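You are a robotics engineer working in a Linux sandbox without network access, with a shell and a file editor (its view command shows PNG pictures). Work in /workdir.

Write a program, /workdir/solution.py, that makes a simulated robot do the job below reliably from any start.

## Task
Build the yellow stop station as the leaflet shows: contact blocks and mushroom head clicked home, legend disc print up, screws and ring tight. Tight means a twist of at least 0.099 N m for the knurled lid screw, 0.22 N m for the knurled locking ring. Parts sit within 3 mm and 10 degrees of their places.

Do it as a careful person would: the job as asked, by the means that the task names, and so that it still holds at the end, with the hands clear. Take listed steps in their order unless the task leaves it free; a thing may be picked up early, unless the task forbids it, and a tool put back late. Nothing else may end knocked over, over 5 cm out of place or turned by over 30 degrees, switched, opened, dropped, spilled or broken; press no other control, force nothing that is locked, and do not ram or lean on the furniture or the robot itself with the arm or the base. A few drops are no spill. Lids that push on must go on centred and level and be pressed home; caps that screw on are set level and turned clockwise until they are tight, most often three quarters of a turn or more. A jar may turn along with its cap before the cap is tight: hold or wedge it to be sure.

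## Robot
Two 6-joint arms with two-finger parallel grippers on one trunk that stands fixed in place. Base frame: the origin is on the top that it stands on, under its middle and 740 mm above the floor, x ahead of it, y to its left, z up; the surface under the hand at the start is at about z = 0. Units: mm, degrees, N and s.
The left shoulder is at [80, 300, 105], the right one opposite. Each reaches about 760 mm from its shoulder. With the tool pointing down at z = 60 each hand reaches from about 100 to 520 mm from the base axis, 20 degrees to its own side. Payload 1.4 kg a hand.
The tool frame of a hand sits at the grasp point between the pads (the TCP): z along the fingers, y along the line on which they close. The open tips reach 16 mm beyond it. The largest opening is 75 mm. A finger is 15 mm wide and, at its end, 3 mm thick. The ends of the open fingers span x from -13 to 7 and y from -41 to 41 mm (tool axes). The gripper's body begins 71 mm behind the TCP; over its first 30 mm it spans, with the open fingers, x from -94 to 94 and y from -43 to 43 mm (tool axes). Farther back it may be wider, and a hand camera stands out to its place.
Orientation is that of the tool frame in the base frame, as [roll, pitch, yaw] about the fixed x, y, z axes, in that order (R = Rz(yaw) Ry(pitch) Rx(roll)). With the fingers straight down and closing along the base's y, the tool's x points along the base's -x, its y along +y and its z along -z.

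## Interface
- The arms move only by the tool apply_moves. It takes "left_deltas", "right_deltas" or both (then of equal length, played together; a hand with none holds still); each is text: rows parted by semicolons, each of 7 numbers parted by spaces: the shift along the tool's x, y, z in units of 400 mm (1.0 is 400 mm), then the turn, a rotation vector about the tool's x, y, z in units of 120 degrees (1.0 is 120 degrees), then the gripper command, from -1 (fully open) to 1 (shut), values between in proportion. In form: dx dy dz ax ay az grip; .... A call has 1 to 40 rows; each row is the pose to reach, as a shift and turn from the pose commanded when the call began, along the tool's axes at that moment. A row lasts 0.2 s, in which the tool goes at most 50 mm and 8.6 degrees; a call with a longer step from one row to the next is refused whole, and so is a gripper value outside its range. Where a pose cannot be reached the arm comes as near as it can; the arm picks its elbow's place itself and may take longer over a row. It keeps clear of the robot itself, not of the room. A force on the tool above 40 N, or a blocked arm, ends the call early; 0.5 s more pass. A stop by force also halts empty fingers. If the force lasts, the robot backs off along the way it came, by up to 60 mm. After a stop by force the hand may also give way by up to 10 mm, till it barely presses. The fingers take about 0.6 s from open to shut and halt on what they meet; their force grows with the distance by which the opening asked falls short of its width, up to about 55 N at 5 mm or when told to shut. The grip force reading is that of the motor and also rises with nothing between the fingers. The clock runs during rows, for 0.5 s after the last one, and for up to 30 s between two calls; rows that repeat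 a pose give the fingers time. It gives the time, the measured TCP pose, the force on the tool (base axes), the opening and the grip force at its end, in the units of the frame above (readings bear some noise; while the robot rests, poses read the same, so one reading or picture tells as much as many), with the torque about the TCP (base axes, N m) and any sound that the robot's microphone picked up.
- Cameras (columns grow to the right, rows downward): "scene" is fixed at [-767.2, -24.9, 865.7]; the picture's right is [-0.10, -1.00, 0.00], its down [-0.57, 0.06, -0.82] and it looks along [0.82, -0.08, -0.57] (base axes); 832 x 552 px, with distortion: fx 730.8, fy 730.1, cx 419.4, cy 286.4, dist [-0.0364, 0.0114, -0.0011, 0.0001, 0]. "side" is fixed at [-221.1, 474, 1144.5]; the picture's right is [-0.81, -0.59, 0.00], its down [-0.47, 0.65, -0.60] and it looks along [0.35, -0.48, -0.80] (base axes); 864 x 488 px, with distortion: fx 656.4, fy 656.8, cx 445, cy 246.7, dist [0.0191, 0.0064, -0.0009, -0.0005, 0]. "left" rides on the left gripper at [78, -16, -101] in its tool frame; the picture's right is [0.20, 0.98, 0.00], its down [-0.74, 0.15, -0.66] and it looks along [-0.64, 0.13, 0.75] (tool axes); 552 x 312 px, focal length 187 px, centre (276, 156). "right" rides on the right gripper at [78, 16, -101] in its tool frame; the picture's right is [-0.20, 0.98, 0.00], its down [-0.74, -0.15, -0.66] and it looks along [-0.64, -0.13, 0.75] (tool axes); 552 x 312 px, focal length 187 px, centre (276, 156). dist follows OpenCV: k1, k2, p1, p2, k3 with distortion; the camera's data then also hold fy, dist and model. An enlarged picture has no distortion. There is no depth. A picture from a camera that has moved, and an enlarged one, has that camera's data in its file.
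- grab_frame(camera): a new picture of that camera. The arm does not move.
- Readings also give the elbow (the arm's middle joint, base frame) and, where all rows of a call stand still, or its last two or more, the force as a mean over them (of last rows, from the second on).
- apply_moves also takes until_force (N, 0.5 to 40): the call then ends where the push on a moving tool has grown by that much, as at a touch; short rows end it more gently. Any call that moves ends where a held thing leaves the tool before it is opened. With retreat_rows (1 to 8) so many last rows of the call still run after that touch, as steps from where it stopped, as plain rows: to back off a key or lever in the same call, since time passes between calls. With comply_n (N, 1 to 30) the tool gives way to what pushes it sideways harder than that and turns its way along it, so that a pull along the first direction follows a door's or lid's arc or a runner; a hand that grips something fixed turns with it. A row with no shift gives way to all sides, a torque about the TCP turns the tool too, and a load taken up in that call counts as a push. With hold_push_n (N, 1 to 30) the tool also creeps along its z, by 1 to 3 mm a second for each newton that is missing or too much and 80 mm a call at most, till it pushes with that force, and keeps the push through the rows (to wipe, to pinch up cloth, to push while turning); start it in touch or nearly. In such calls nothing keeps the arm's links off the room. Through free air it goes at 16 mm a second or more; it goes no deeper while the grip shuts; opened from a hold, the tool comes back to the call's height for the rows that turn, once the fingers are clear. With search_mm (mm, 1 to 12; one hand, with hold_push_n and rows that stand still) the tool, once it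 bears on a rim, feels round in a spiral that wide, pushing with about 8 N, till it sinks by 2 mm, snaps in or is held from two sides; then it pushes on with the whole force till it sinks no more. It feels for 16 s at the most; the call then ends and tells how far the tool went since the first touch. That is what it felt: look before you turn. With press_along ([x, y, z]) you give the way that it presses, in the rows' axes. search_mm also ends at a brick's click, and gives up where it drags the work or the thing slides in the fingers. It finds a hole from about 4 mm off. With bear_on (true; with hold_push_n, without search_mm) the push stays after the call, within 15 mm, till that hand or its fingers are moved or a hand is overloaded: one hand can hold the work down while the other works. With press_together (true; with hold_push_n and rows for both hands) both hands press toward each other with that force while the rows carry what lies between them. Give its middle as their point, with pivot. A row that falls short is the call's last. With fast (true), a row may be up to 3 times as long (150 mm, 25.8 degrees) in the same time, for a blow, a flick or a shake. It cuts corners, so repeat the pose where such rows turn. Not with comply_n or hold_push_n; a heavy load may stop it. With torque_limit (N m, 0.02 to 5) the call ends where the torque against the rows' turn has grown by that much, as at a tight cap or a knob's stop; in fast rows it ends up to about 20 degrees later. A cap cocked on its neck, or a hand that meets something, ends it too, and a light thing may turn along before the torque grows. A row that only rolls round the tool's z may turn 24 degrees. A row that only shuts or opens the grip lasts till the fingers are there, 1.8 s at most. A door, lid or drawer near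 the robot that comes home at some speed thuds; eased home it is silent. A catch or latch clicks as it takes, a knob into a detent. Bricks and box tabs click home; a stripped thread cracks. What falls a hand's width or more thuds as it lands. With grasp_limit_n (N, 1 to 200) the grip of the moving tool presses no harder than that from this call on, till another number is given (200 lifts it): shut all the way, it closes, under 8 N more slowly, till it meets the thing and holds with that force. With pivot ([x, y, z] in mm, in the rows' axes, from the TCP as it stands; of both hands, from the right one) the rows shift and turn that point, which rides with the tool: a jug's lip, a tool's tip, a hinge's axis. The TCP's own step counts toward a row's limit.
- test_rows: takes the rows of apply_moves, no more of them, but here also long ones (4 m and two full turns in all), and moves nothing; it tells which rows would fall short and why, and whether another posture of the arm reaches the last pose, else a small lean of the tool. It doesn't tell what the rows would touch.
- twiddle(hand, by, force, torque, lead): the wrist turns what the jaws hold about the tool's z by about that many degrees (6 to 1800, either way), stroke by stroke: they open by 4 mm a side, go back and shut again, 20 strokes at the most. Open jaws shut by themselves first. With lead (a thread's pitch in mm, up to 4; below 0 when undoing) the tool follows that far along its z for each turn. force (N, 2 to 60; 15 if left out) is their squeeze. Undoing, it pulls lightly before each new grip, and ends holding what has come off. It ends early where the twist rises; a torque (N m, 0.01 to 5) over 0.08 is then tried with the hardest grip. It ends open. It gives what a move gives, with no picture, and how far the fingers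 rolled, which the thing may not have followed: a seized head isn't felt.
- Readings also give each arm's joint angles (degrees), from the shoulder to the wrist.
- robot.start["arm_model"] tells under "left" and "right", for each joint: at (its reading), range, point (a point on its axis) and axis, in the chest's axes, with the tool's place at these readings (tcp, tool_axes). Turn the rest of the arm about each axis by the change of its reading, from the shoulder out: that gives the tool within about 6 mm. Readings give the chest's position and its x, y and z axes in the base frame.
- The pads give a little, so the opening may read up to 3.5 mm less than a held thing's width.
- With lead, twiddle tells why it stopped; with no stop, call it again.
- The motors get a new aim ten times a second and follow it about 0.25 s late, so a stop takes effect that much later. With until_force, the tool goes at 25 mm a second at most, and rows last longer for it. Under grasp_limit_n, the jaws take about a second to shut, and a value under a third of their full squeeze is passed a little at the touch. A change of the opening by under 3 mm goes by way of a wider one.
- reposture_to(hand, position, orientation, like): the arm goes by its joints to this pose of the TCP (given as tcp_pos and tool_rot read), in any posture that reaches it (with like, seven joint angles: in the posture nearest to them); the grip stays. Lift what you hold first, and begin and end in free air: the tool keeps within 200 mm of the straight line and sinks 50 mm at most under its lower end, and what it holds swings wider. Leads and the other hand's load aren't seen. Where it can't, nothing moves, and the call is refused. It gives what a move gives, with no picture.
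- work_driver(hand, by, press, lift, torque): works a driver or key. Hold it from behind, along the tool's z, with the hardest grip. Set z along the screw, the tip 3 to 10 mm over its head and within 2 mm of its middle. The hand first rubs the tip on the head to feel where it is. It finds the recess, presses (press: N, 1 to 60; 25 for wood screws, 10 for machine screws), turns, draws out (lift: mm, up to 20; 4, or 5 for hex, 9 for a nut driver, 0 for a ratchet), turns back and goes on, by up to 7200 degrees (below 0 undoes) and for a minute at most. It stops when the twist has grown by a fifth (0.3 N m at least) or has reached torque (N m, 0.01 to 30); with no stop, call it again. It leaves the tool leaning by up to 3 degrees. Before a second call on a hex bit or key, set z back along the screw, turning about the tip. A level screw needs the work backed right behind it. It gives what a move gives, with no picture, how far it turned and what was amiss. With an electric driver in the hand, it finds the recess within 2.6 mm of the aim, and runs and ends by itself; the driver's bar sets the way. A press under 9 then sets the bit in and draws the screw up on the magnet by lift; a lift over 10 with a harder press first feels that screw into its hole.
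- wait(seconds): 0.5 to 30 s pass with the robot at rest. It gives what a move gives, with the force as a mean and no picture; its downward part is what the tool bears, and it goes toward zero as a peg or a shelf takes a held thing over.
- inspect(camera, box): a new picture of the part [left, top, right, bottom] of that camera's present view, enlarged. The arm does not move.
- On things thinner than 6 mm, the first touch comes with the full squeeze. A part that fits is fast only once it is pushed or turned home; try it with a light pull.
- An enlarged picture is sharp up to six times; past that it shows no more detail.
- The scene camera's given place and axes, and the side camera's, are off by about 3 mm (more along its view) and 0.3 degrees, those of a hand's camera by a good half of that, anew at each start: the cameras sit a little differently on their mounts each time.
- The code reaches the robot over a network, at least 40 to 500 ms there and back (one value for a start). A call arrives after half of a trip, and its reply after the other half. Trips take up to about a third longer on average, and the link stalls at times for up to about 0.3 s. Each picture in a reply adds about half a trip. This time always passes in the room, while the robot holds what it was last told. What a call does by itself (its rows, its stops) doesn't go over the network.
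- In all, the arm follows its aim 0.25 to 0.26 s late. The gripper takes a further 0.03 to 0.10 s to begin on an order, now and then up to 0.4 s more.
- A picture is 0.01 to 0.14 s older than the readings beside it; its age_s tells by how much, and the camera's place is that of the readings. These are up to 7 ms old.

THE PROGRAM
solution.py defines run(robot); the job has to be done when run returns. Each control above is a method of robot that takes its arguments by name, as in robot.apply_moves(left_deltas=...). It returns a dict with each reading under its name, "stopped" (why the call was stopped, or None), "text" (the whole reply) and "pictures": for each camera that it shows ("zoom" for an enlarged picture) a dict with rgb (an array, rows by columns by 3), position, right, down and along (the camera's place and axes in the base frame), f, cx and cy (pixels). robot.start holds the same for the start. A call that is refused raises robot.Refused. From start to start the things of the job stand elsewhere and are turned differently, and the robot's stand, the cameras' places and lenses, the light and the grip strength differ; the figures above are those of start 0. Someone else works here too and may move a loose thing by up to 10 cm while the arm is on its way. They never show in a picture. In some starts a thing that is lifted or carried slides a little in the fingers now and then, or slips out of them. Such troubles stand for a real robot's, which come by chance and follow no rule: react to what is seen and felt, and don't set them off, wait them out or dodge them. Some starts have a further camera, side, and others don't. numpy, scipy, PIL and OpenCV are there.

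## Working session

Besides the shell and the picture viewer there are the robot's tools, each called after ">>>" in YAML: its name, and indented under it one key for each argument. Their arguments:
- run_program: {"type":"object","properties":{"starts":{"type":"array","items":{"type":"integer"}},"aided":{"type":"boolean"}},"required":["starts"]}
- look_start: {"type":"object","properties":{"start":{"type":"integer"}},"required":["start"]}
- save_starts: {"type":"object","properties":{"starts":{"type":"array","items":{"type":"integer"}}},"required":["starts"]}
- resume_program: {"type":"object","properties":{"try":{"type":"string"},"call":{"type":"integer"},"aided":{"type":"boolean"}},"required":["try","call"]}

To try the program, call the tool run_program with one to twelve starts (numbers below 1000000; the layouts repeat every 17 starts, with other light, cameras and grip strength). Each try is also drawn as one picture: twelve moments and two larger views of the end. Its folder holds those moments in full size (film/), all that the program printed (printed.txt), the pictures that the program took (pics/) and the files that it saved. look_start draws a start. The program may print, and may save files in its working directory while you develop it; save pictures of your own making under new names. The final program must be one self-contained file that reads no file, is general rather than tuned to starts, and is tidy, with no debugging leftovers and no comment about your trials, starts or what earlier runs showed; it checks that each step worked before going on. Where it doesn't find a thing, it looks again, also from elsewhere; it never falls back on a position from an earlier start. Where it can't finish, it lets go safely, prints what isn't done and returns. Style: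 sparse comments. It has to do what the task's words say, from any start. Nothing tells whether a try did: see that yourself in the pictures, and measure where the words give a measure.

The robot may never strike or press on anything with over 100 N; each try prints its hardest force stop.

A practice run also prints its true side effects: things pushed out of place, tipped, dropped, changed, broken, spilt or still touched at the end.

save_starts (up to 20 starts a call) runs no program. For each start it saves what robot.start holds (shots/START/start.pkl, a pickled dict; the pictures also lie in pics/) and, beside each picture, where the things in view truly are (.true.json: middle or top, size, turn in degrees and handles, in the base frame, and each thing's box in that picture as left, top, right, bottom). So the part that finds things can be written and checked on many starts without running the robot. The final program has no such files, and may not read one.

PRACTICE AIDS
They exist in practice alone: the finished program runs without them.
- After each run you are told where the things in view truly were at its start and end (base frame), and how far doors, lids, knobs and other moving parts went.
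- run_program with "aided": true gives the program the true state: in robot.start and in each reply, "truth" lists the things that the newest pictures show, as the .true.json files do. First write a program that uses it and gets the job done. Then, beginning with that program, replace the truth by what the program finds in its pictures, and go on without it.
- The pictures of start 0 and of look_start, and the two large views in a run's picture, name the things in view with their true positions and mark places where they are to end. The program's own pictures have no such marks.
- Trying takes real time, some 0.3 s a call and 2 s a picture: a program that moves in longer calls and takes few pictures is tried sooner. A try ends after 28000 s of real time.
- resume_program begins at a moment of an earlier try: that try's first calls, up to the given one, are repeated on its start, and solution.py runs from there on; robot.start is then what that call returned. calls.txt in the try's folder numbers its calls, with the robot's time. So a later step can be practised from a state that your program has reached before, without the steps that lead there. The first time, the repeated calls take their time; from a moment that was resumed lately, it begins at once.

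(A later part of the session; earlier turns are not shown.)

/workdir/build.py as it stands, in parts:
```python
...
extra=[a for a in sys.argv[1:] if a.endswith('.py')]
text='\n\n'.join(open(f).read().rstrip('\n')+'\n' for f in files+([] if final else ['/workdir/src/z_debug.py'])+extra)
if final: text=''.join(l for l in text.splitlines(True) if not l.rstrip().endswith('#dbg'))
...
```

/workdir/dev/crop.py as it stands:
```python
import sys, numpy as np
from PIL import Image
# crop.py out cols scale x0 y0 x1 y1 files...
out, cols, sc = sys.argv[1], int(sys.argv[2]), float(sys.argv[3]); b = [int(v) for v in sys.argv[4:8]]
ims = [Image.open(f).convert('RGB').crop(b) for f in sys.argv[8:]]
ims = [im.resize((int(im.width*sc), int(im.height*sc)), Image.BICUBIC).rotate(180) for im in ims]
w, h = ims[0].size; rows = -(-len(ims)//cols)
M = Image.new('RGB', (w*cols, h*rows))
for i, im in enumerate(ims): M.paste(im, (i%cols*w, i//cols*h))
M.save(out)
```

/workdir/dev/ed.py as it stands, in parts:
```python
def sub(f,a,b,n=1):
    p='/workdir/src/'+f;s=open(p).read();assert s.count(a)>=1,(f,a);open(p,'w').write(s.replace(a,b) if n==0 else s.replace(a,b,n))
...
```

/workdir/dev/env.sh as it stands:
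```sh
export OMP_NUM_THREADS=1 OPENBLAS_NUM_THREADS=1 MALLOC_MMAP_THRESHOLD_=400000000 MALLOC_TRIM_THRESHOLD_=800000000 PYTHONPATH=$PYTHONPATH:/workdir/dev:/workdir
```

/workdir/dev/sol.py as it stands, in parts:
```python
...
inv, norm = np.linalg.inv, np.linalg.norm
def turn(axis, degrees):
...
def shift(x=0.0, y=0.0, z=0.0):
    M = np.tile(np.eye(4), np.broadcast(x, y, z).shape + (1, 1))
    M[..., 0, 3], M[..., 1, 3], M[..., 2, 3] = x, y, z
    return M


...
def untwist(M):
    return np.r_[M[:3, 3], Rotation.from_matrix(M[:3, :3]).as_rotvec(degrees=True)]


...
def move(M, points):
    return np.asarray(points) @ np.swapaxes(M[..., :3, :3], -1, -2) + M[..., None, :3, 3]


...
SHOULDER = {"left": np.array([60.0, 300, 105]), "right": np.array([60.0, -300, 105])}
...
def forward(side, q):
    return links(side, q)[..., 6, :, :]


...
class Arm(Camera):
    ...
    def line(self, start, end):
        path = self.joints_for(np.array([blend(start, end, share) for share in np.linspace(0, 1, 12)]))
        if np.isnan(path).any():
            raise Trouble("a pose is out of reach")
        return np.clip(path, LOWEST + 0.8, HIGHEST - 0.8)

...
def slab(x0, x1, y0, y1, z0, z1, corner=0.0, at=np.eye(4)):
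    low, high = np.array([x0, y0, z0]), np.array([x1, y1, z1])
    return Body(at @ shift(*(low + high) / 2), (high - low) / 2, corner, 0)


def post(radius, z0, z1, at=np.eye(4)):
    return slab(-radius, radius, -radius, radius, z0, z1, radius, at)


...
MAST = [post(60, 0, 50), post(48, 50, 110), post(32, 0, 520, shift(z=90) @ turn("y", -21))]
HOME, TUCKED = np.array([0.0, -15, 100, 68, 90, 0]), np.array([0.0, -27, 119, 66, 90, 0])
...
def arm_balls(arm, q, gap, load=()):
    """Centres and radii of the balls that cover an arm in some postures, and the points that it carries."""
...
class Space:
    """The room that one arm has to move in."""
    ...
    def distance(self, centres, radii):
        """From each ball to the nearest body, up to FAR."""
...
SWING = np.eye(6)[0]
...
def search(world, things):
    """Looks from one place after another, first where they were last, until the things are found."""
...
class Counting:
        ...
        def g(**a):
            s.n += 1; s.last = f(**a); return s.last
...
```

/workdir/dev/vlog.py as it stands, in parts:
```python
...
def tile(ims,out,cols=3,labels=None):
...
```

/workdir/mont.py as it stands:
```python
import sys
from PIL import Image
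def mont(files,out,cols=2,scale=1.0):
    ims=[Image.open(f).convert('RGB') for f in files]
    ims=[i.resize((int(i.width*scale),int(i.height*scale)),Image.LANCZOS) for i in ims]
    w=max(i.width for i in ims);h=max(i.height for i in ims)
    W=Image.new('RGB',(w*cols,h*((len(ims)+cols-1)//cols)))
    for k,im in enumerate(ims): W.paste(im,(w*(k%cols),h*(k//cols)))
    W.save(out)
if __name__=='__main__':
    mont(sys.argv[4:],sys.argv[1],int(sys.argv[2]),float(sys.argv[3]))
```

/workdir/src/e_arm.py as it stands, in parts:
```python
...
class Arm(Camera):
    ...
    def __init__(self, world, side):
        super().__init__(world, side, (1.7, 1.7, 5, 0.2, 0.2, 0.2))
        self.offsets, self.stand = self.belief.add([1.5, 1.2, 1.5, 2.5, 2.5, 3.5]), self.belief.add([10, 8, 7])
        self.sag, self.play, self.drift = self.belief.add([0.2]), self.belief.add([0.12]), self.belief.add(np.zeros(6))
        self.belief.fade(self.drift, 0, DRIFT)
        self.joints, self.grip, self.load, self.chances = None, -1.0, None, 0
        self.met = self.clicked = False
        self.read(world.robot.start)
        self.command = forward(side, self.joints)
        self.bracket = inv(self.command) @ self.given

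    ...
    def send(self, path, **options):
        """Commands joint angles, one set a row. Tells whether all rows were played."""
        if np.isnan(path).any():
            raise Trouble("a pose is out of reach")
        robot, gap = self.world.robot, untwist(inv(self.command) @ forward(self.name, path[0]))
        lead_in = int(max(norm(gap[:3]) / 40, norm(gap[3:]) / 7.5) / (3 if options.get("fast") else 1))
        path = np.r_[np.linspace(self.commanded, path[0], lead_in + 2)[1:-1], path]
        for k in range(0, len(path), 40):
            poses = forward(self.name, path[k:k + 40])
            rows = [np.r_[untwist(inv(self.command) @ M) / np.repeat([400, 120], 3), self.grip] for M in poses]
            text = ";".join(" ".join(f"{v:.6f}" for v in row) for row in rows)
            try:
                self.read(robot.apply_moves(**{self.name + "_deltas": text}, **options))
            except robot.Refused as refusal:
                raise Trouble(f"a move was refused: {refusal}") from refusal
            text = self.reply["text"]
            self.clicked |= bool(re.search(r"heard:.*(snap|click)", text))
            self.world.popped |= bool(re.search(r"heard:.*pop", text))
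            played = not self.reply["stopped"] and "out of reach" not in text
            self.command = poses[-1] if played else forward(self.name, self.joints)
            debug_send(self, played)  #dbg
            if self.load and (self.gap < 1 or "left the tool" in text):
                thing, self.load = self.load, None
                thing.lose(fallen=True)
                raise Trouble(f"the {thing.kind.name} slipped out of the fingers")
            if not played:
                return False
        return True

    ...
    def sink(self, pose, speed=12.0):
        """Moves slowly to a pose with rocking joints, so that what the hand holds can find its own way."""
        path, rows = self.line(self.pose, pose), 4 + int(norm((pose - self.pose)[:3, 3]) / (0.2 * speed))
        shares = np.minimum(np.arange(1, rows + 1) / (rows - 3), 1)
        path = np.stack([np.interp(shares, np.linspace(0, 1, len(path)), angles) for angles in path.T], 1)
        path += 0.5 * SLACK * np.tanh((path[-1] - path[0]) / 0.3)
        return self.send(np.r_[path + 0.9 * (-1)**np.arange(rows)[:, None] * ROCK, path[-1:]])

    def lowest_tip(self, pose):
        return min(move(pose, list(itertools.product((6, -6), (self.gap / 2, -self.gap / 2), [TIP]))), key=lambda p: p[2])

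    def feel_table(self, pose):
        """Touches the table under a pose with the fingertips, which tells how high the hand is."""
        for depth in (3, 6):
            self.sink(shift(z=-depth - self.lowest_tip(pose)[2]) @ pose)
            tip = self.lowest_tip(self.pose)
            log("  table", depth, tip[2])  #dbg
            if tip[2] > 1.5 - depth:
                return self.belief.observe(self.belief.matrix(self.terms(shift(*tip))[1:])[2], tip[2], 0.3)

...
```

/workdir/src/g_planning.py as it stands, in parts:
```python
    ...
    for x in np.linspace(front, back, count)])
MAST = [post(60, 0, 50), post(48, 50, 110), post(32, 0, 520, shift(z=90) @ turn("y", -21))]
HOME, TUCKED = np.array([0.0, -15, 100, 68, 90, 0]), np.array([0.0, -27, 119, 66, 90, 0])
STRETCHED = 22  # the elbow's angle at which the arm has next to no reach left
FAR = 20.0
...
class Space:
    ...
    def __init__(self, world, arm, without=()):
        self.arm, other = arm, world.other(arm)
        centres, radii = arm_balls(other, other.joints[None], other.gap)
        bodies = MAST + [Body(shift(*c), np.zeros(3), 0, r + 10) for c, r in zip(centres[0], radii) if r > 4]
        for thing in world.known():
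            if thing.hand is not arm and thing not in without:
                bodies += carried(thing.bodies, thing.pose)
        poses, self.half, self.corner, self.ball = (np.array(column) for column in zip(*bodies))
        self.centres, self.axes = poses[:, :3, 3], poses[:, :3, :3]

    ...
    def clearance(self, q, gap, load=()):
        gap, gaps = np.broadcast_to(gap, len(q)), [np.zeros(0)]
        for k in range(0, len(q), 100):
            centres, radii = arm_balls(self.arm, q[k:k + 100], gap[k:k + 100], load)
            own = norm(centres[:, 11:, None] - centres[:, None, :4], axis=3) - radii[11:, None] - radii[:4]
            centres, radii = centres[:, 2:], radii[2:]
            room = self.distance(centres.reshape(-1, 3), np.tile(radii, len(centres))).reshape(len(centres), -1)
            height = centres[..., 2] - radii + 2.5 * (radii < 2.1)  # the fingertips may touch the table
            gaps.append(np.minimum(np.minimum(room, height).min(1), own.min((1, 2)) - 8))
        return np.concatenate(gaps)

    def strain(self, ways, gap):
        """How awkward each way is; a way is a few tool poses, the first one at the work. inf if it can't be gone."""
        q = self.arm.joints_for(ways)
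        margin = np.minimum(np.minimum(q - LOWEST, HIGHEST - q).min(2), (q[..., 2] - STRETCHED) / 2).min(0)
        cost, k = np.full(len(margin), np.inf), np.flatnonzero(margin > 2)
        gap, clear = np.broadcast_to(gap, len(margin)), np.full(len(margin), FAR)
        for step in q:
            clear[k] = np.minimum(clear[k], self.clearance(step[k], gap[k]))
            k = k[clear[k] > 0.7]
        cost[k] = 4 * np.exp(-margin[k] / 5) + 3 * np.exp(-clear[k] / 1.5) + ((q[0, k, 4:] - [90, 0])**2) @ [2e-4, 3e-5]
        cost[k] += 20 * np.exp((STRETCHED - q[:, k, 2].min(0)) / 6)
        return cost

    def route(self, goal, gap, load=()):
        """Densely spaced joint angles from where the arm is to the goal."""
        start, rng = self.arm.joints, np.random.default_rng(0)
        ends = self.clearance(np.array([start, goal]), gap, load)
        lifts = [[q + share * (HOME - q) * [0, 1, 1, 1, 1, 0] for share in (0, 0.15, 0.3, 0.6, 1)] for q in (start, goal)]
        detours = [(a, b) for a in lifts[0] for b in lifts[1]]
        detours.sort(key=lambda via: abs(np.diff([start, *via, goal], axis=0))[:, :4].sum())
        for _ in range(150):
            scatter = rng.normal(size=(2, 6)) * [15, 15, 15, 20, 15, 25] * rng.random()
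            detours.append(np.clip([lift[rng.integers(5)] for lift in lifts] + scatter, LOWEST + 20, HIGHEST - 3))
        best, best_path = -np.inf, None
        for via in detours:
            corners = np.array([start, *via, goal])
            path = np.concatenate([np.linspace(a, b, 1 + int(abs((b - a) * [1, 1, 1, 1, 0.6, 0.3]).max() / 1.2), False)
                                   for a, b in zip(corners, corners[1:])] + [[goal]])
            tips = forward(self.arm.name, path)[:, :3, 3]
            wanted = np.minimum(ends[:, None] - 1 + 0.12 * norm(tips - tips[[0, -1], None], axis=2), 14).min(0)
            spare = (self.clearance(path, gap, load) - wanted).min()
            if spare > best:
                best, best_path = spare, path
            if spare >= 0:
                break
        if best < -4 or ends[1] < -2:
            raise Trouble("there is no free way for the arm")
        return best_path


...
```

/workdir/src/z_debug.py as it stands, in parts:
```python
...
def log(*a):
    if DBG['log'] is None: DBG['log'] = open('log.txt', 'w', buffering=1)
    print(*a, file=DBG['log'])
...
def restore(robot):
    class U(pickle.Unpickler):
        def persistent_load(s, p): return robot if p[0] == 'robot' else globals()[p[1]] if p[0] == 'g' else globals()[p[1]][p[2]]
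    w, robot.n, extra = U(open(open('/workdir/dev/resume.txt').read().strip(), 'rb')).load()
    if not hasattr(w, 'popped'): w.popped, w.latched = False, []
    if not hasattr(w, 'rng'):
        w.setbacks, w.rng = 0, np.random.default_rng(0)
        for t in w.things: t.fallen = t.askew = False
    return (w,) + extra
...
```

```bash
cd /workdir; . dev/env.sh; cat > /tmp/t5.py <<'E'
from selfd import *
class Fake: name = 'right'; stand = slice(0, 3); belief = type('B', (), dict(mean=np.zeros(3))); errors = staticmethod(lambda q: 0)
Q = np.array([h[2] for h in hits]); c, r = arm_balls(Fake, Q, 40)
own = (norm(c[:, 11:, None] - c[:, None, :4], axis=3) - r[11:, None] - r[:4]).min((1, 2))
sp = Space.__new__(Space); poses, sp.half, sp.corner, sp.ball = (np.array(col) for col in zip(*MAST)); sp.centres, sp.axes = poses[:, :3, 3], poses[:, :3, :3]
mast = (sp.distance(c[:, 2:].reshape(-1, 3), np.tile(r[2:], len(c)) + 80).reshape(len(c), -1) + 80).min(1)
k = np.flatnonzero(np.minimum(own, mast) > 8); print(len(k))
im = np.full((900, 1500, 3), 255, np.uint8)
top = lambda p: (int(750 - p[1] * 1.4), int(420 - p[0] * 1.4)); back = lambda p: (int(750 - p[1] * 1.4), int(880 - p[2] * 1.4))
for y in (-300, 300): cv2.circle(im, top((60, y)), 60, (0, 0, 0), 2)
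cv2.circle(im, top((0, 0)), 84, (0, 0, 0), 2)
for i in k:
    for f in (top, back):
        T = forward('right', Q[i]); pts = move(T, [(0, 0, 14), (0, 0, -70), (-94, 0, -80), (84, 16, -107), (-44, 0, -166)])
        for a, b, col in ((0, 1, (255, 0, 0)), (1, 2, (0, 160, 0)), (1, 3, (0, 0, 255)), (1, 4, (150, 150, 150))): cv2.line(im, f(pts[a]), f(pts[b]), col, 1)
from PIL import Image; Image.fromarray(im).save('/tmp/m.png')
E
python3 /tmp/t5.py; python3 dev/crop.py /tmp/m2.png 1 2 100 200 800 552 start0/pics/000_scene.png
```

```text
113
```

View /tmp/m.png

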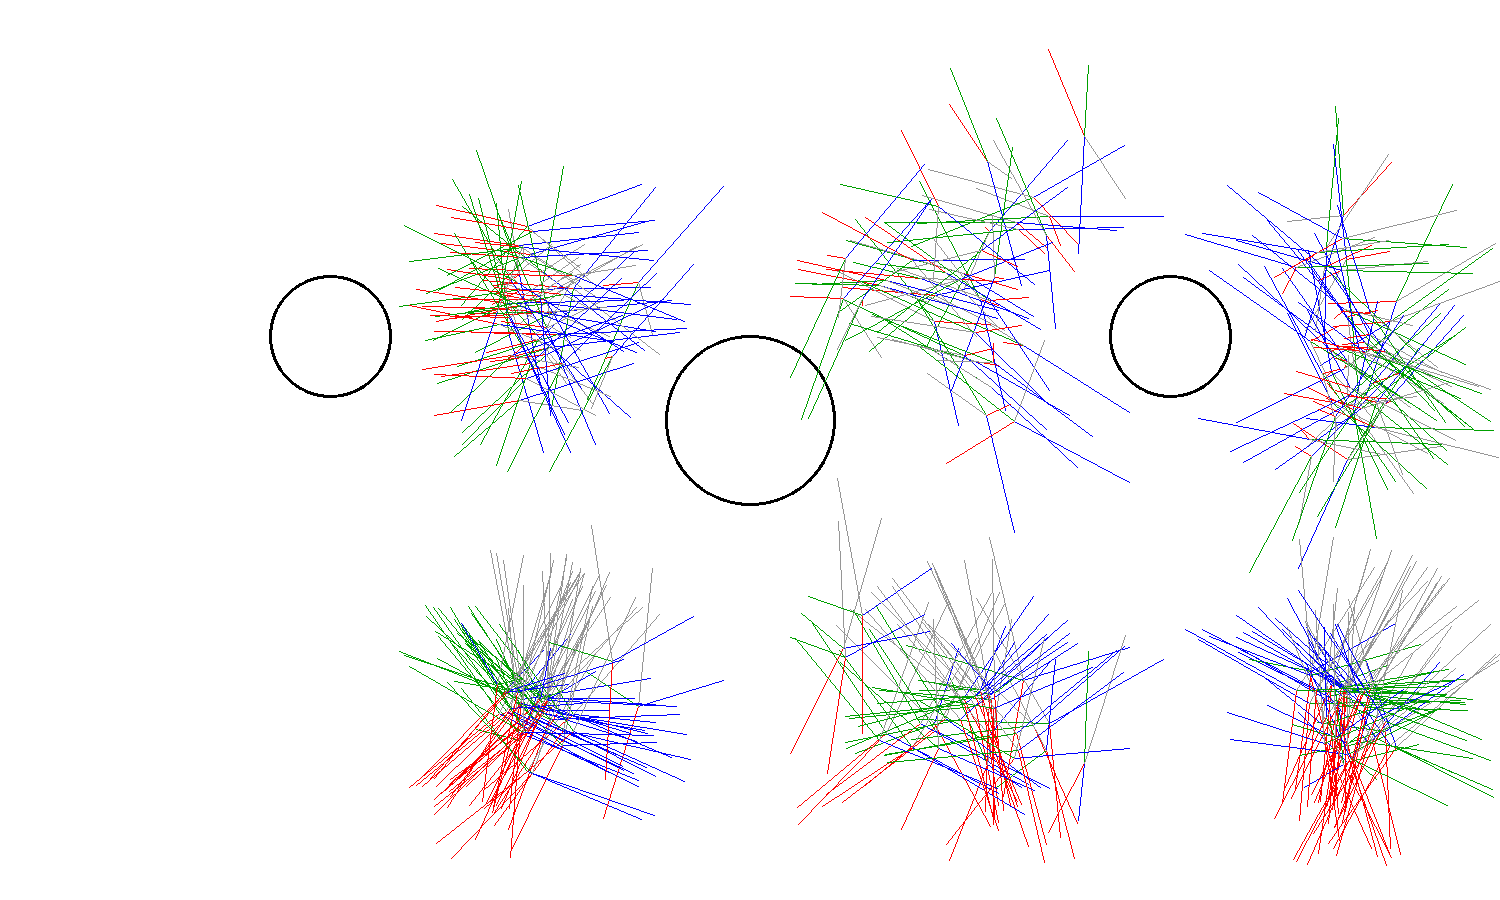

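View /tmp/m2.png

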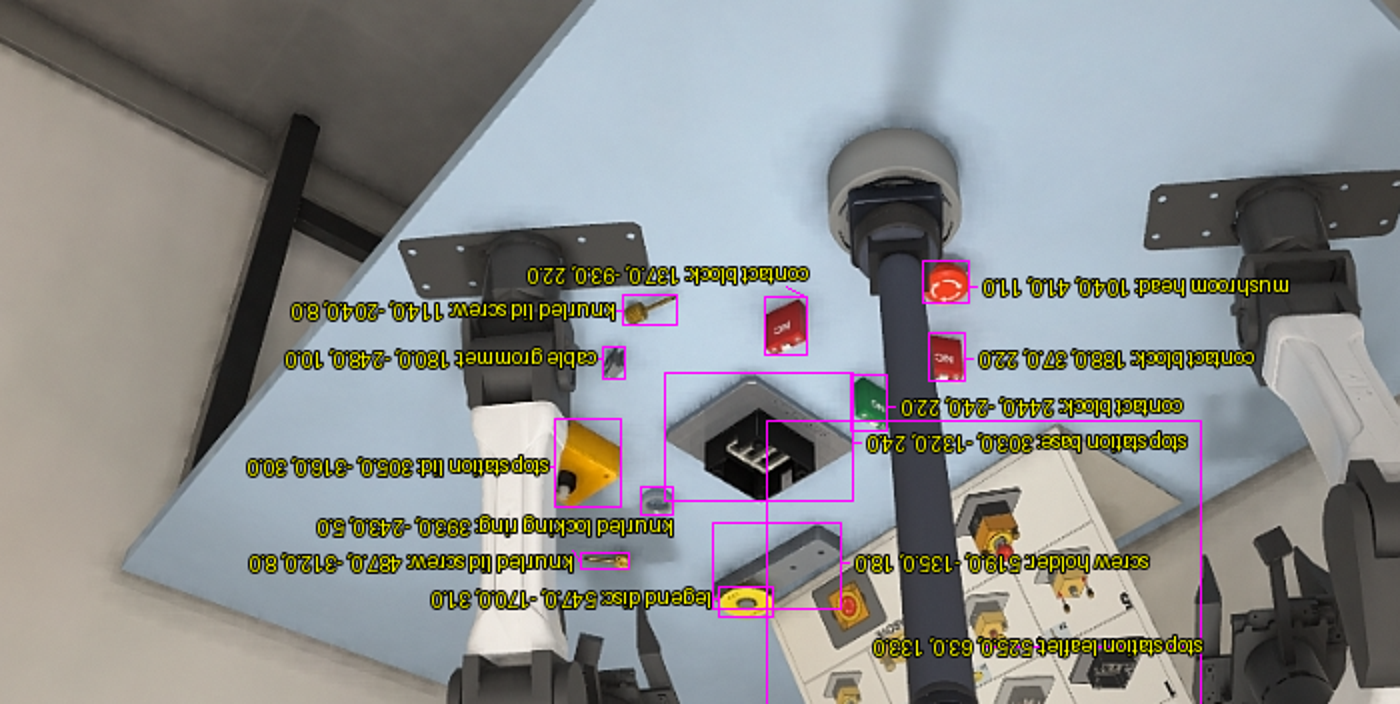

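```bash
cd /workdir; . dev/env.sh; cat > /tmp/t6.py <<'E'
from selfd import *
from scipy.optimize import least_squares
class Fake: name = 'right'; stand = slice(0, 3); belief = type('B', (), dict(mean=np.zeros(3))); errors = staticmethod(lambda q: 0)
Qh = np.array([h[2] for h in hits]); Qf = np.array([h[1] for h in hits] + [f[1] for f in frees])
ch, r = arm_balls(Fake, Qh, 40); cf, _ = arm_balls(Fake, Qf, 40)
def dist(bodies, c):
    out = []
    for pose, half, corner, ball in bodies:
        d = abs((c[:, 2:] - pose[:3, 3]) @ pose[:3, :3]) - half; flat = d[..., :2] + corner
        d = np.stack([norm(np.maximum(flat, 0), axis=-1) + np.minimum(flat.max(-1), 0) - corner, d[..., 2]], -1)
        out.append((norm(np.maximum(d, 0), axis=-1) + np.minimum(d.max(-1), 0) - ball - r[2:]).min(1))
    return np.array(out)
def own(c): return (norm(c[:, 11:, None] - c[:, None, :4], axis=3) - r[11:, None] - r[:4]).min((1, 2))
oh, of = own(ch), own(cf)
def bodies(p):
    B = [post(p['m1'], 0, 50), post(p['m2'], 50, 110), post(p['m3'], 0, 520, shift(z=90) @ turn("y", -21)), post(p['m4'], p['m4a'], p['m4b'], shift(p['m4x']))]
    for y in (300, -300):
        B += [slab(p['x0'], p['x1'], -p['w1'], p['w1'], 0, p['h1'], at=shift(y=y)), slab(p['x0'], p['x2'], -p['w2'], p['w2'], 0, p['h2'], at=shift(y=y))]
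    return B
p0 = dict(m1=50, m2=45, m3=30, m4=40, m4a=90, m4b=170, m4x=0, x0=20, x1=98, x2=98, w1=100, h1=30, w2=70, h2=60, own=0)
def clear(p): 
    B = bodies(p); return np.minimum(dist(B, ch).min(0), oh - p['own']), np.minimum(dist(B, cf).min(0), of - p['own'])
def res(x):
    p = dict(zip(p0, x)); a, b = clear(p); return np.r_[np.maximum(a, 0), 0.3 * np.minimum(b, 0), 0.02 * (x - list(p0.values()))]
s = least_squares(res, list(p0.values()), diff_step=None, loss='soft_l1', f_scale=4, max_nfev=30); p = dict(zip(p0, s.x)); print({k: round(v) for k, v in p.items()})
a, b = clear(p); print('hits', np.percentile(a, [0, 5, 25, 50, 75, 95, 99, 100]), (a > 3).sum(), 'frees', np.percentile(b, [0, 1, 5, 25]))
D = np.r_[dist(bodies(p), ch), [oh - p['own']]]; g = D.argmin(0)
for j in range(len(D)):
    if (g == j).any(): print(j, (g == j).sum(), np.percentile(a[g == j], [0, 25, 50, 75, 95, 100]).round())
for i in np.flatnonzero(a > 6): T = forward('right', Qh[i]); print(g[i], a[i].round(), Qh[i].round(), T[:3, 3].round(), 'cam', ch[i, 12].round(), hits[i][0], round(hits[i][4]))
E
python3 /tmp/t6.py
```

```text
{'m1': 54, 'm2': 28, 'm3': 26, 'm4': 44, 'm4a': 105, 'm4b': 142, 'm4x': -32, 'x0': 19, 'x1': 88, 'x2': 102, 'w1': 112, 'h1': 58, 'w2': 105, 'h2': 55, 'own': -1}
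hits [-44.   -15.05  -9.69  -5.32  -1.55   3.63   8.38  31.11] 58 frees [-27.34 -11.84  -8.04   1.86]
0 16 [-14.  -2.  -1.  -1.   3.   6.]
1 53 [-19.  -7.  -3.  -1.   2.   4.]
2 157 [-44. -12.  -6.  -3.   3.  23.]
3 49 [-28. -14.  -7.  -2.  21.  31.]
4 40 [-10.  -2.  -1.   0.   1.   8.]
5 8 [-4. -4. -3. -1.  3.  3.]
6 76 [-14.  -9.  -3.  -0.   2.   7.]
7 33 [-13.  -9.  -5.  -2.   2.  16.]
8 456 [-22. -10.  -6.  -2.   4.  22.]
7 16.0 [ 77. -27. 140.  66.  91. -74.] [ 137. -169.   63.] cam [ 200. -227.  170.] left 3
0 6.0 [ 79.  21. 115.  77.  83. -17.] [  82. -140.   38.] cam [ 102. -158.  172.] right 3
8 7.0 [ 28. -50. 135.  64. 101. -15.] [ 202. -273.  130.] cam [  83. -320.  178.] right 4
3 8.0 [ 97. -26. 144.  36.  95. -59.] [ 83. -61.  62.] cam [ 148. -155.  136.] left 3
8 7.0 [-114.  -24.  138.   64.   91.  -26.] [ -15. -410.   61.] cam [   2. -323.  165.] left 3
6 7.0 [-125.  -24.  144.   59.   88.   87.] [  13. -457.   36.] cam [  75. -510.  146.] right 4
8 8.0 [ 45. -44. 135.  64. 106. -11.] [ 199. -239.  124.] cam [  92. -304.  182.] left 19
3 30.0 [ 90.  18. 100.  44.  89. -63.] [ 97. 100.  57.] cam [167.  19. 142.] right 3
8 22.0 [-145.  -22.  133.   77.   94.   64.] [ -20. -392.   80.] cam [  36. -461.  183.] right 3
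4 8.0 [ 92.  15. 118.  -3.  95. -70.] [ 99. 180.  73.] cam [166.  67. 113.] right 3
3 7.0 [ 88.  14. 103.  59.  93. -63.] [120.  25.  66.] cam [180. -37. 171.] right 3
8 7.0 [-114.  -18.  133.   65.   98.   -3.] [ -20. -421.   69.] cam [  38. -354.  174.] right 4
2 18.0 [ 94. -22. 131.  44.  93. -62.] [ 88. -35. 103.] cam [ 156. -128.  178.] right 3
8 8.0 [ 15. -47. 135.  64.  99. -15.] [ 207. -297.  125.] cam [  83. -320.  179.] right 4
8 7.0 [ 87. -32. 133.  65.  92.  -3.] [  75. -153.   98.] cam [  55. -261.  180.] right 3
2 13.0 [ 88.  11.  95.  73.  88. -63.] [103.   7. 112.] cam [172. -50. 216.] left 3
8 8.0 [ 12. -42. 136.  64. 111. -13.] [ 208. -338.  120.] cam [  86. -328.  182.] right 4
3 31.0 [ 97.  32.  72.  72.  90. -53.] [ 44. 103.  86.] cam [111.  40. 188.] right 5
8 7.0 [-62. -45. 134.  64.  73.  -6.] [ 168. -406.  126.] cam [  87. -310.  180.] right 4
3 29.0 [ 87. -10. 122.  59.  91. -67.] [117. -57.  90.] cam [ 183. -124.  190.] right 13
8 7.0 [  0. -37. 139.  61. 100. -23.] [ 203. -346.   87.] cam [  92. -346.  167.] left 4
3 8.0 [ 85.  13. 107.  76.  88. -63.] [112. -67.  65.] cam [181. -95. 180.] right 2
2 23.0 [ 92.  -7. 113.  75.  87. -63.] [ 83. -80. 119.] cam [ 158. -130.  222.] left 10
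```

```bash
cd /workdir; . dev/env.sh; cat > /tmp/t7.py <<'E'
from selfd import *
n = collections.Counter()
for side, path, text, other in out:
    m = re.search(r'row (\d+): ([^;]*); short by ([\d.]+) mm and ([\d.]+)', text)
    s = np.sign(SHOULDER[side][1]); C = forward(side, TUCKED + 30 * s * SWING)
    rv = np.array([untwist(inv(C) @ M)[3:] for M in forward(side, path)]); jump = np.flatnonzero(norm(np.diff(rv, axis=0), axis=1) > 180)
    if len(jump):
        k = int(m[1]) - 1 if m else 99
        n['before' if k <= jump[0] else 'at' if k == jump[0] + 1 else 'after'] += 1
        if k == jump[0] + 1 and n['at'] < 5: print(text[:200])
print(n)
E
python3 /tmp/t7.py; grep -h "STOP" runs/0[3-4]*/log.txt | grep -v "torque\|twist" | sed 's/[0-9.-]\+//g' | cut -c1-170 | sort | uniq -c | sort -rn | head
```

```text
left hand would fall short: row 40 (row 40: the arm would meet the robot's body; short by 2.0 mm and 308.0 degrees; another posture of the arm reaches the last pose)
right hand would fall short: row 34 (row 34: the arm would meet the robot's body; short by 2.0 mm and 351.0 degrees; another posture of the arm reaches the last pose)
right hand would fall short: row 32, 33, 34, 35, 36, 37, 38, 39, 40 (row 32: joint 6 at its end (1 is at the shoulder); short by 3.0 mm and 173.0 degrees; another posture of the arm reaches the last p
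right hand would fall short: row 36 (row 36: the arm would meet the robot's body; short by 3.0 mm and 273.0 degrees; another posture of the arm reaches the last pose)
Counter({'before': 87, 'at': 19, 'after': 2})
     79   STOP left  None ["left hand out of reach, approached as far as the arm can: row  (row : the arm would meet the robot's body; short by  mm and  degrees)"] [, , ]
     46   STOP right  None ["right hand out of reach, approached as far as the arm can: row  (row : the arm would meet the robot's body; short by  mm and  degrees)"] [, , ]
      4   STOP right  stopped in row  (right hand): the force on the tool passed its limit at  N (the readings are from after the stop); the commanded pose is now the measured on
      1   STOP right  stopped in row  (right hand): the held thing left the tool; the commanded pose is now the measured one [] [, , ]
      1   STOP right  None ['right hand out of reach, approached as far as the arm can: row  (row : joint  at its end ( is at the shoulder); short by  mm and  degrees)'] [, , ]
      1   STOP left  stopped in row  (left hand): the held thing left the tool; the commanded pose is now the measured one [] [, , ]
      1   STOP left  stopped in row  (left hand): the force on the tool passed its limit at  N (the readings are from after the stop); the commanded pose is now the measured one 
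```

```bash
cd /workdir; grep -h -A3 "  strokes" runs/042*/log.txt | grep "strokes" | cut -c1-100 | head -5; grep -h "  stroke " runs/042_start2010/log.txt | cut -c1-80 | head -8; grep -h "refused" runs/0[2-4]*/log.txt | head; grep -B3 -A12 "slipped" runs/042_start2009/log.txt | cut -c1-200; grep -B6 -A8 "TROUBLE" runs/042_start2007/log.txt | cut -c1-200
```

```text
  strokes [(0, 21, 21.0), (6, 80, 71.0), (12, 66, 48.0), (18, 62, 35.0), (24, 60, 24.0), (30, 58, 13
  strokes [(0, 82, 82.0), (6, 80, 71.0), (12, 77, 59.0), (18, 74, 47.0), (24, 69, 33.0), (30, 65, 20
  strokes [(0, 81, 81.0), (6, 80, 71.0), (12, 76, 58.0), (18, 69, 42.0), (24, 65, 29.0), (30, 62, 17
  strokes [(0, 83, 83.0), (6, 81, 72.0), (12, 77, 59.0), (18, 75, 48.0), (24, 72, 36.0), (30, 69, 24
  strokes [(0, 82, 82.0), (6, 80, 71.0), (12, 78, 60.0), (18, 75, 48.0), (24, 72, 36.0), (30, 69, 24
  stroke 240 True 14.7 [-0.03, 0.03, 0.04] t=488
  stroke 480 True 14.6 [0.06, 0.03, 0.08] t=501
  stroke 720 True 14.6 [-0.04, -0.1, 0.09] t=514
  stroke 960 True 14.4 [-0.1, 0.11, 0.07] t=526
  stroke 1200 True 14.7 [-0.09, 0.14, 0.08] t=538
  stroke 1440 True 14.9 [-0.06, 0.03, 0.12] t=550
  stroke 1461 False 14.8 [-0.02, -0.01, -0.1] t=558
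  stroke 243 True 14.7 [-0.05, 0.08, -0.04] t=654
  at grasp [-1.18  0.84 -1.39]
  shut 55.0 56.6 50.2
  STOP right 844.7 stopped in row 6 (right hand): the held thing left the tool; the commanded pose is now the measured one [] [1.0, 0.1, 1.5]
TROUBLE the legend disc slipped out of the fingers t=845
    rec right legend disc [ 600. -219.   31.] merit 0.67 [ 610.97 -202.77   15.82] up [ 0.39 -0.34 -0.86] ASKEW
    rec side legend disc [ 594. -207.   31.] merit 0.73 [ 596.73 -191.7    27.74] up [-0.51  0.08 -0.86] ASKEW
  fit165 side legend disc ok s=0.93 z=0.6 len=87 [  0.92 -16.7    6.14   0.23   0.28   0.  ]  
TROUBLE no grasp brings the legend disc to its place t=849
TROUBLE no grasp brings the legend disc to its place t=849
TROUBLE no grasp brings the legend disc to its place t=849
TROUBLE no grasp brings the legend disc to its place t=849
TROUBLE no grasp brings the legend disc to its place t=849
TROUBLE no grasp brings the legend disc to its place t=849
TROUBLE no grasp brings the legend disc to its place t=849
TROUBLE no grasp brings the legend disc to its place t=849
END 8 t=879 cpu 96 rss 228
  fit236 right ring ok s=0.56 z=1.1 len=144 [-0.21  0.03 -1.25 -0.14 -0.25  0.02]  
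  height ring 0.56 [ 0.14  0.17  1.25 -0.15  0.24  0.02]
CHECKPOINT 617 DONE ring t=1120
  plan mushroom head [ 144.17 -156.44    0.01] right total 4.2 direct lean 12 w 38.2 0 None tilt 0.00 up [0. 0. 1.] 
    rec right mushroom head [ 144.17 -156.44   10.76] merit 0.00
  fit237 right mushroom head BAD s=0.00 z=0.0 len=120 [-0.  0. -0.  0.  0.  0.]  
TROUBLE the mushroom head is not where it should be t=1126
    rec right mushroom head [ 159. -237.   17.] merit 0.95 [ 160.33 -237.14    0.47] up [0. 0. 1.] 
  fit238 right mushroom head ok s=0.92 z=0.2 len=130 [ 0.19 -0.07  0.17  0.02 -0.01  0.  ]  
  plan mushroom head [ 160.53 -237.27    0.01] right total 7.8 direct lean -0 w 38.2 0 None tilt 0.00 up [0. 0. 1.] 
    rec right mushroom head [ 160.53 -237.27   10.76] merit 0.97 [ 157.69 -237.35    0.49] up [ 0. -0.  1.] 
  fit239 right mushroom head ok s=0.94 z=2.3 len=125 [-2.6  -0.25 -0.02 -0.07  0.02  0.07]  
  fit240 right mushroom head ok s=0.84 z=0.6 len=122 [-0.21  0.12  0.19 -0.03 -0.09  0.01]  
  at grasp [-0.77 -0.29 -1.51]
  at grasp [ 0.53 -0.31 -0.48]
```

```bash
cd /workdir; grep -B12 -A1 "STOP right 844.7" runs/042_start2009/log.txt | cut -c1-200; tail -14 runs/042_start2009/calls.txt | cut -c1-100; ls runs/042_start2009/pics | tail -8; python3 mont.py /tmp/m.png 2 1.3 $(ls runs/042_start2009/pics/*.png | tail -5 | head -4)
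```

```text
    best_of screw [0.53 0.52 0.51 0.17 0.18 0.33 0.3  0.27 0.15 0.07 0.08 0.05 0.02 0.07 0.06]
  fit162 right screw ok s=0.53 z=0.4 len=64 [ 0.14 -0.03  0.38  0.14 -0.04 -0.02]  
  height screw 0.53 [ 0.15 -0.08  0.38  0.07 -0.13 -0.02]
CHECKPOINT 411 DONE screw t=816
  plan legend disc [ 577.28 -223.76   30.  ] right total 4.6 direct lean 22 w 56.6 0 None tilt 0.00 up [-0.  0.  1.] 
    rec right legend disc [ 577.28 -223.76   30.95] merit 0.95 [ 577.09 -223.87   29.62] up [-0.  0.  1.] 
  fit163 right legend disc ok s=0.92 z=0.8 len=171 [-0.24 -0.11 -0.35  0.01  0.15 -0.01]  
  fit164 right legend disc ok s=0.82 z=0.7 len=161 [ 0.    0.64  0.04 -0.02  0.09  0.06]  
  at grasp [-0.95 -0.59 -4.71]
  at grasp [-0.36  0.41 -3.4 ]
  at grasp [-1.18  0.84 -1.39]
  shut 55.0 56.6 50.2
  STOP right 844.7 stopped in row 6 (right hand): the held thing left the tool; the commanded pose is now the measured one [] [1.0, 0.1, 1.5]
TROUBLE the legend disc slipped out of the fingers t=845
444 864.2 s inspect
445 864.9 s inspect
446 865.9 s inspect
447 866.6 s inspect
448 867.3 s inspect
449 868.4 s inspect
450 869.1 s inspect
451 869.7 s inspect
452 870.6 s inspect
453 871.3 s inspect
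454 871.9 s inspect
455 872.6 s inspect
456 876.5 s apply_moves
457 879.3 s apply_moves
505_zoom.json
505_zoom.png
506_zoom.json
506_zoom.png
507_zoom.json
507_zoom.png
508_zoom.json
508_zoom.png
```

View /tmp/m.png

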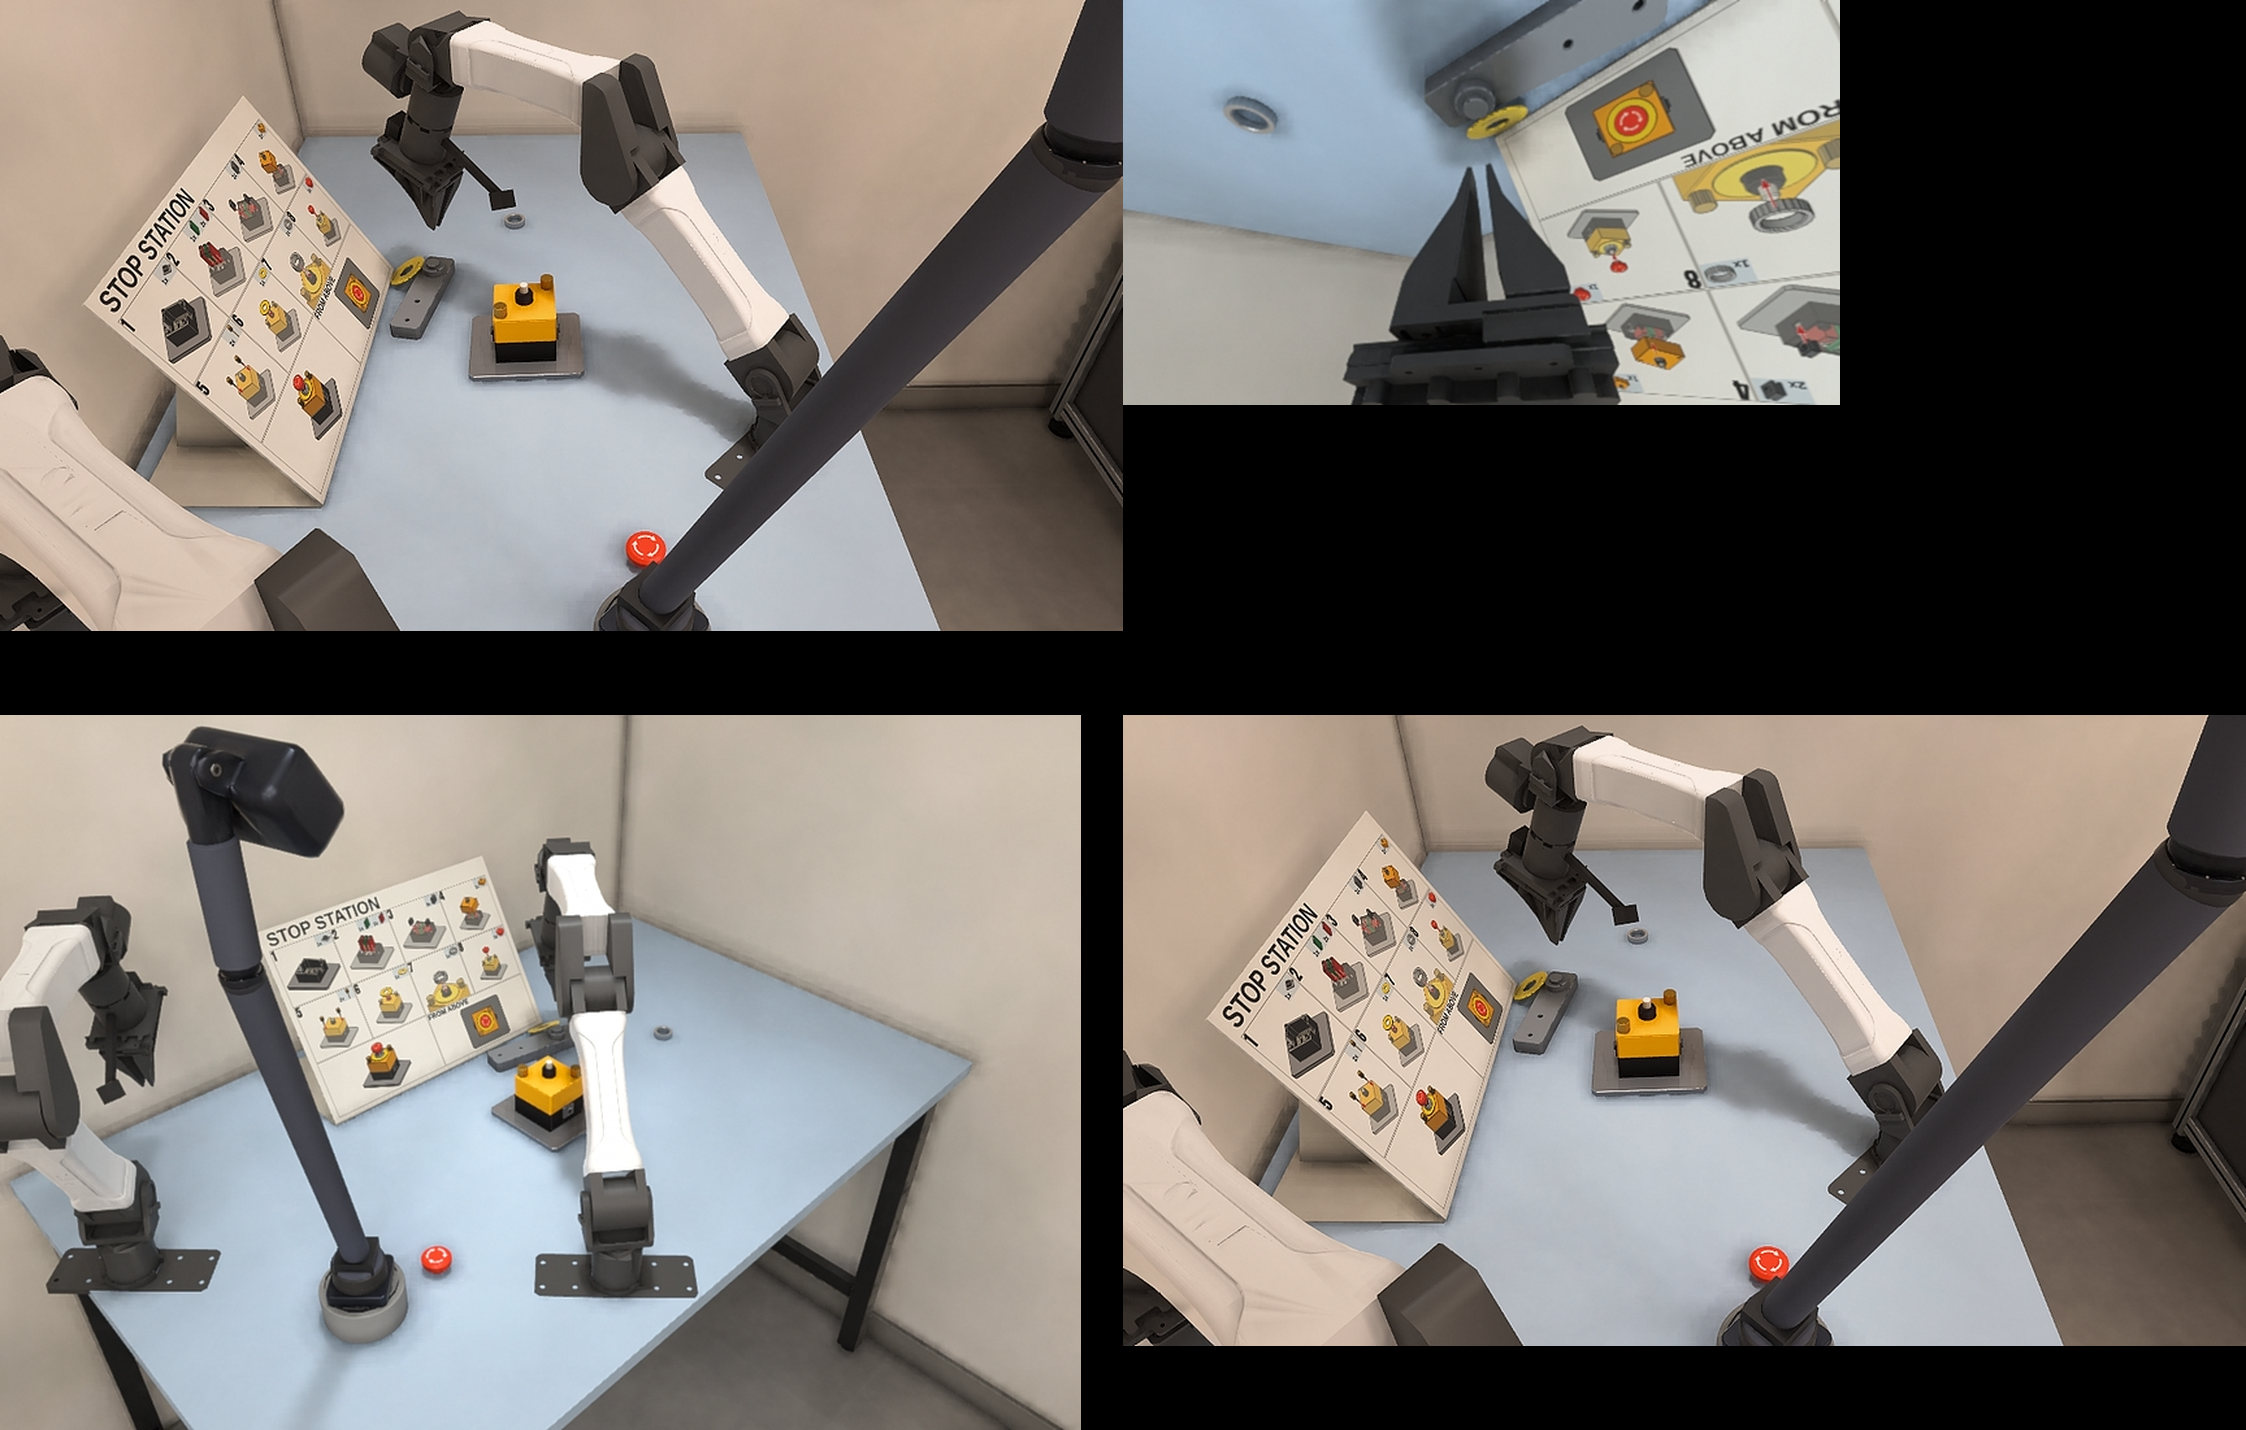

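```bash
cd /workdir; . dev/env.sh; cat > /tmp/e.py <<'E'
from ed import *
sub('g_planning.py', '''MAST = [post(60, 0, 50), post(48, 50, 110), post(32, 0, 520, shift(z=90) @ turn("y", -21))]
''', '''MAST = [post(60, 0, 50), post(48, 50, 110), post(32, 0, 520, shift(z=90) @ turn("y", -21))]
FOOTINGS = [slab(19, 102, y - 110, y + 110, 0, 58) for y in (300, -300)]  # as the robot keeps clear of them
''')
sub('g_planning.py', 'bodies = MAST + [Body', 'bodies = MAST + FOOTINGS + [Body')
sub('g_planning.py', 'own.min((1, 2)) - 8))', 'own.min((1, 2)) - 5))')
sub('g_planning.py', '''        cost[k] += 20 * np.exp((STRETCHED - q[:, k, 2].min(0)) / 6)
''', '''        cost[k] += 20 * np.exp((STRETCHED - q[:, k, 2].min(0)) / 6)
        for joints in self.arm.barred:
            cost[k] += 12 * np.exp(-((q[:, k] - joints)**2).sum(2).min(0) / 200)
''')
sub('g_planning.py', '''        if best < -4 or ends[1] < -2:
''', '''        if best < -4 or ends[1] < -2:
            self.arm.barred.append(goal)
''')
sub('e_arm.py', '''        self.met = self.clicked = False
''', '''        self.met = self.clicked = False
        self.barred = []  # postures that proved hard to get to
''')
sub('e_arm.py', '''            played = not self.reply["stopped"] and "out of reach" not in text
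''', '''            self.barred += [self.joints] * ("would meet" in text)
            played = not self.reply["stopped"] and "out of reach" not in text
''')
sub('e_arm.py', '''            self.sink(shift(z=-depth - self.lowest_tip(pose)[2]) @ pose)
            tip = self.lowest_tip(self.pose)
            log("  table", depth, tip[2])  #dbg
            if tip[2] > 1.5 - depth:''', '''            played = self.sink(shift(z=-depth - self.lowest_tip(pose)[2]) @ pose)
            tip = self.lowest_tip(self.pose)
            log("  table", depth, tip[2])  #dbg
            if not played or tip[2] > 3:
                return
            if tip[2] > 1.5 - depth:''')
sub('z_debug.py', '''    if not hasattr(w, 'popped')''', '''    for a in w.arms: a.barred = getattr(a, 'barred', [])
    if not hasattr(w, 'popped')''')
E
python3 /tmp/e.py; python3 build.py lib; cat dev/tplan.py; grep -h "  table" runs/04[0-2]*/log.txt | awk '{printf "%.1f ", $3}'
```

```text
2238 lines
exec(open('/workdir/dev/sol.py').read());exec(open('/workdir/dev/stub.py').read())
import sys
class R: pass
for s in map(int,sys.argv[1:]):
    r=R();r.start=pickle.load(open(f'/workdir/shots/{s}/start.pkl','rb'));w=World(r);populate(w,s%17);w.belief.mean[w.arms[0].stand]=[float(os.environ.get('DX',0)),float(os.environ.get('DY',0)),0];t0=time.time()
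    for a in w.arms: a.joints=TUCKED+[-30 if a.name=='right' else 10,0,0,0,0,0]
    min(w.arms,key=lambda a:norm(w.station.middle-SHOULDER[a.name])).met=True
    print('== layout',s,w.station.pose[:2,3]);out=[]
    for kind,places in STEPS:
        th=min([t for t in w.things if t.kind is kind],key=lambda t:norm(t.middle-w.station.middle));places=vacant(w,places);o=kind.name[:5];pl=None
        for k in range(5):
            try:
                L=[];log=lambda *a:L.append(a);arm,g,sk,direct=choose_grasp(w,th,places);arm.met=True
                P=th.pose;arm.joints,q0=arm.joints_for(P@g.pose),arm.joints;el=arm.joints[2];th.put(inv(arm.pose)@P,np.eye(6),arm);arm.load=th;arm.gap=g.width;arm.chances=3*direct
                pl,M=choose_place(w,arm,places) if direct else (None,None)
                if not pl: M=choose_stopover(w,arm,places)
            except Trouble as e: o+=' FAIL@'+str(th.pose[:2,3])+str(e);arm.load=None;break
            finally: arm.load=None;arm.joints=q0
            o+=' %s%s/%s%s'%(arm.name[0],L[0][4][6:],L[0][6][5:],('e%.0f'%el if el<45 else '')+('*' if g.cost>=ROUGH else '')+(str(sk) if any(sk) else '')+('>%s'%L[1][2] if pl else ''))
            if pl: break
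            th.put(shift(z=-kind.bottom(M))@M,np.eye(6))
        if kind in THREADS and pl:
            th.put(w.station.pose@pl.pose,np.eye(6));L=[];log=lambda *a:L.append(a)
            try: tl,en=widest_stroke(w,w.nearest_arm,th,pl,THREADS[kind]);o+=' st%d/%d'%(3*len(tl),leaning(tl[0]))
            except Trouble as e: o+=' NOSTROKE'
        join(w,th,pl or places[0]);out.append(o)
    print('  ',' | '.join(out),'%.0fs'%(time.time()-t0))
0.6 3.9 -0.5 0.3 -0.7 -0.8 -0.4 -1.4 -0.1 -0.8 -0.8 -1.5 1.5 2.0 -0.8 29.2 25.9 17.8 17.3 6.2 -1.3 -1.8 -1.9 -0.3 -0.5 -0.1 2.3 -1.8 -1.7 -0.6 -0.9 -1.4 0.0 -0.6 1.0 -1.2 -0.7 0.2 -1.1 0.0 -0.1 1.1 0.1 -0.3 -1.1 -0.8 1.6 1.4 -0.6 
```

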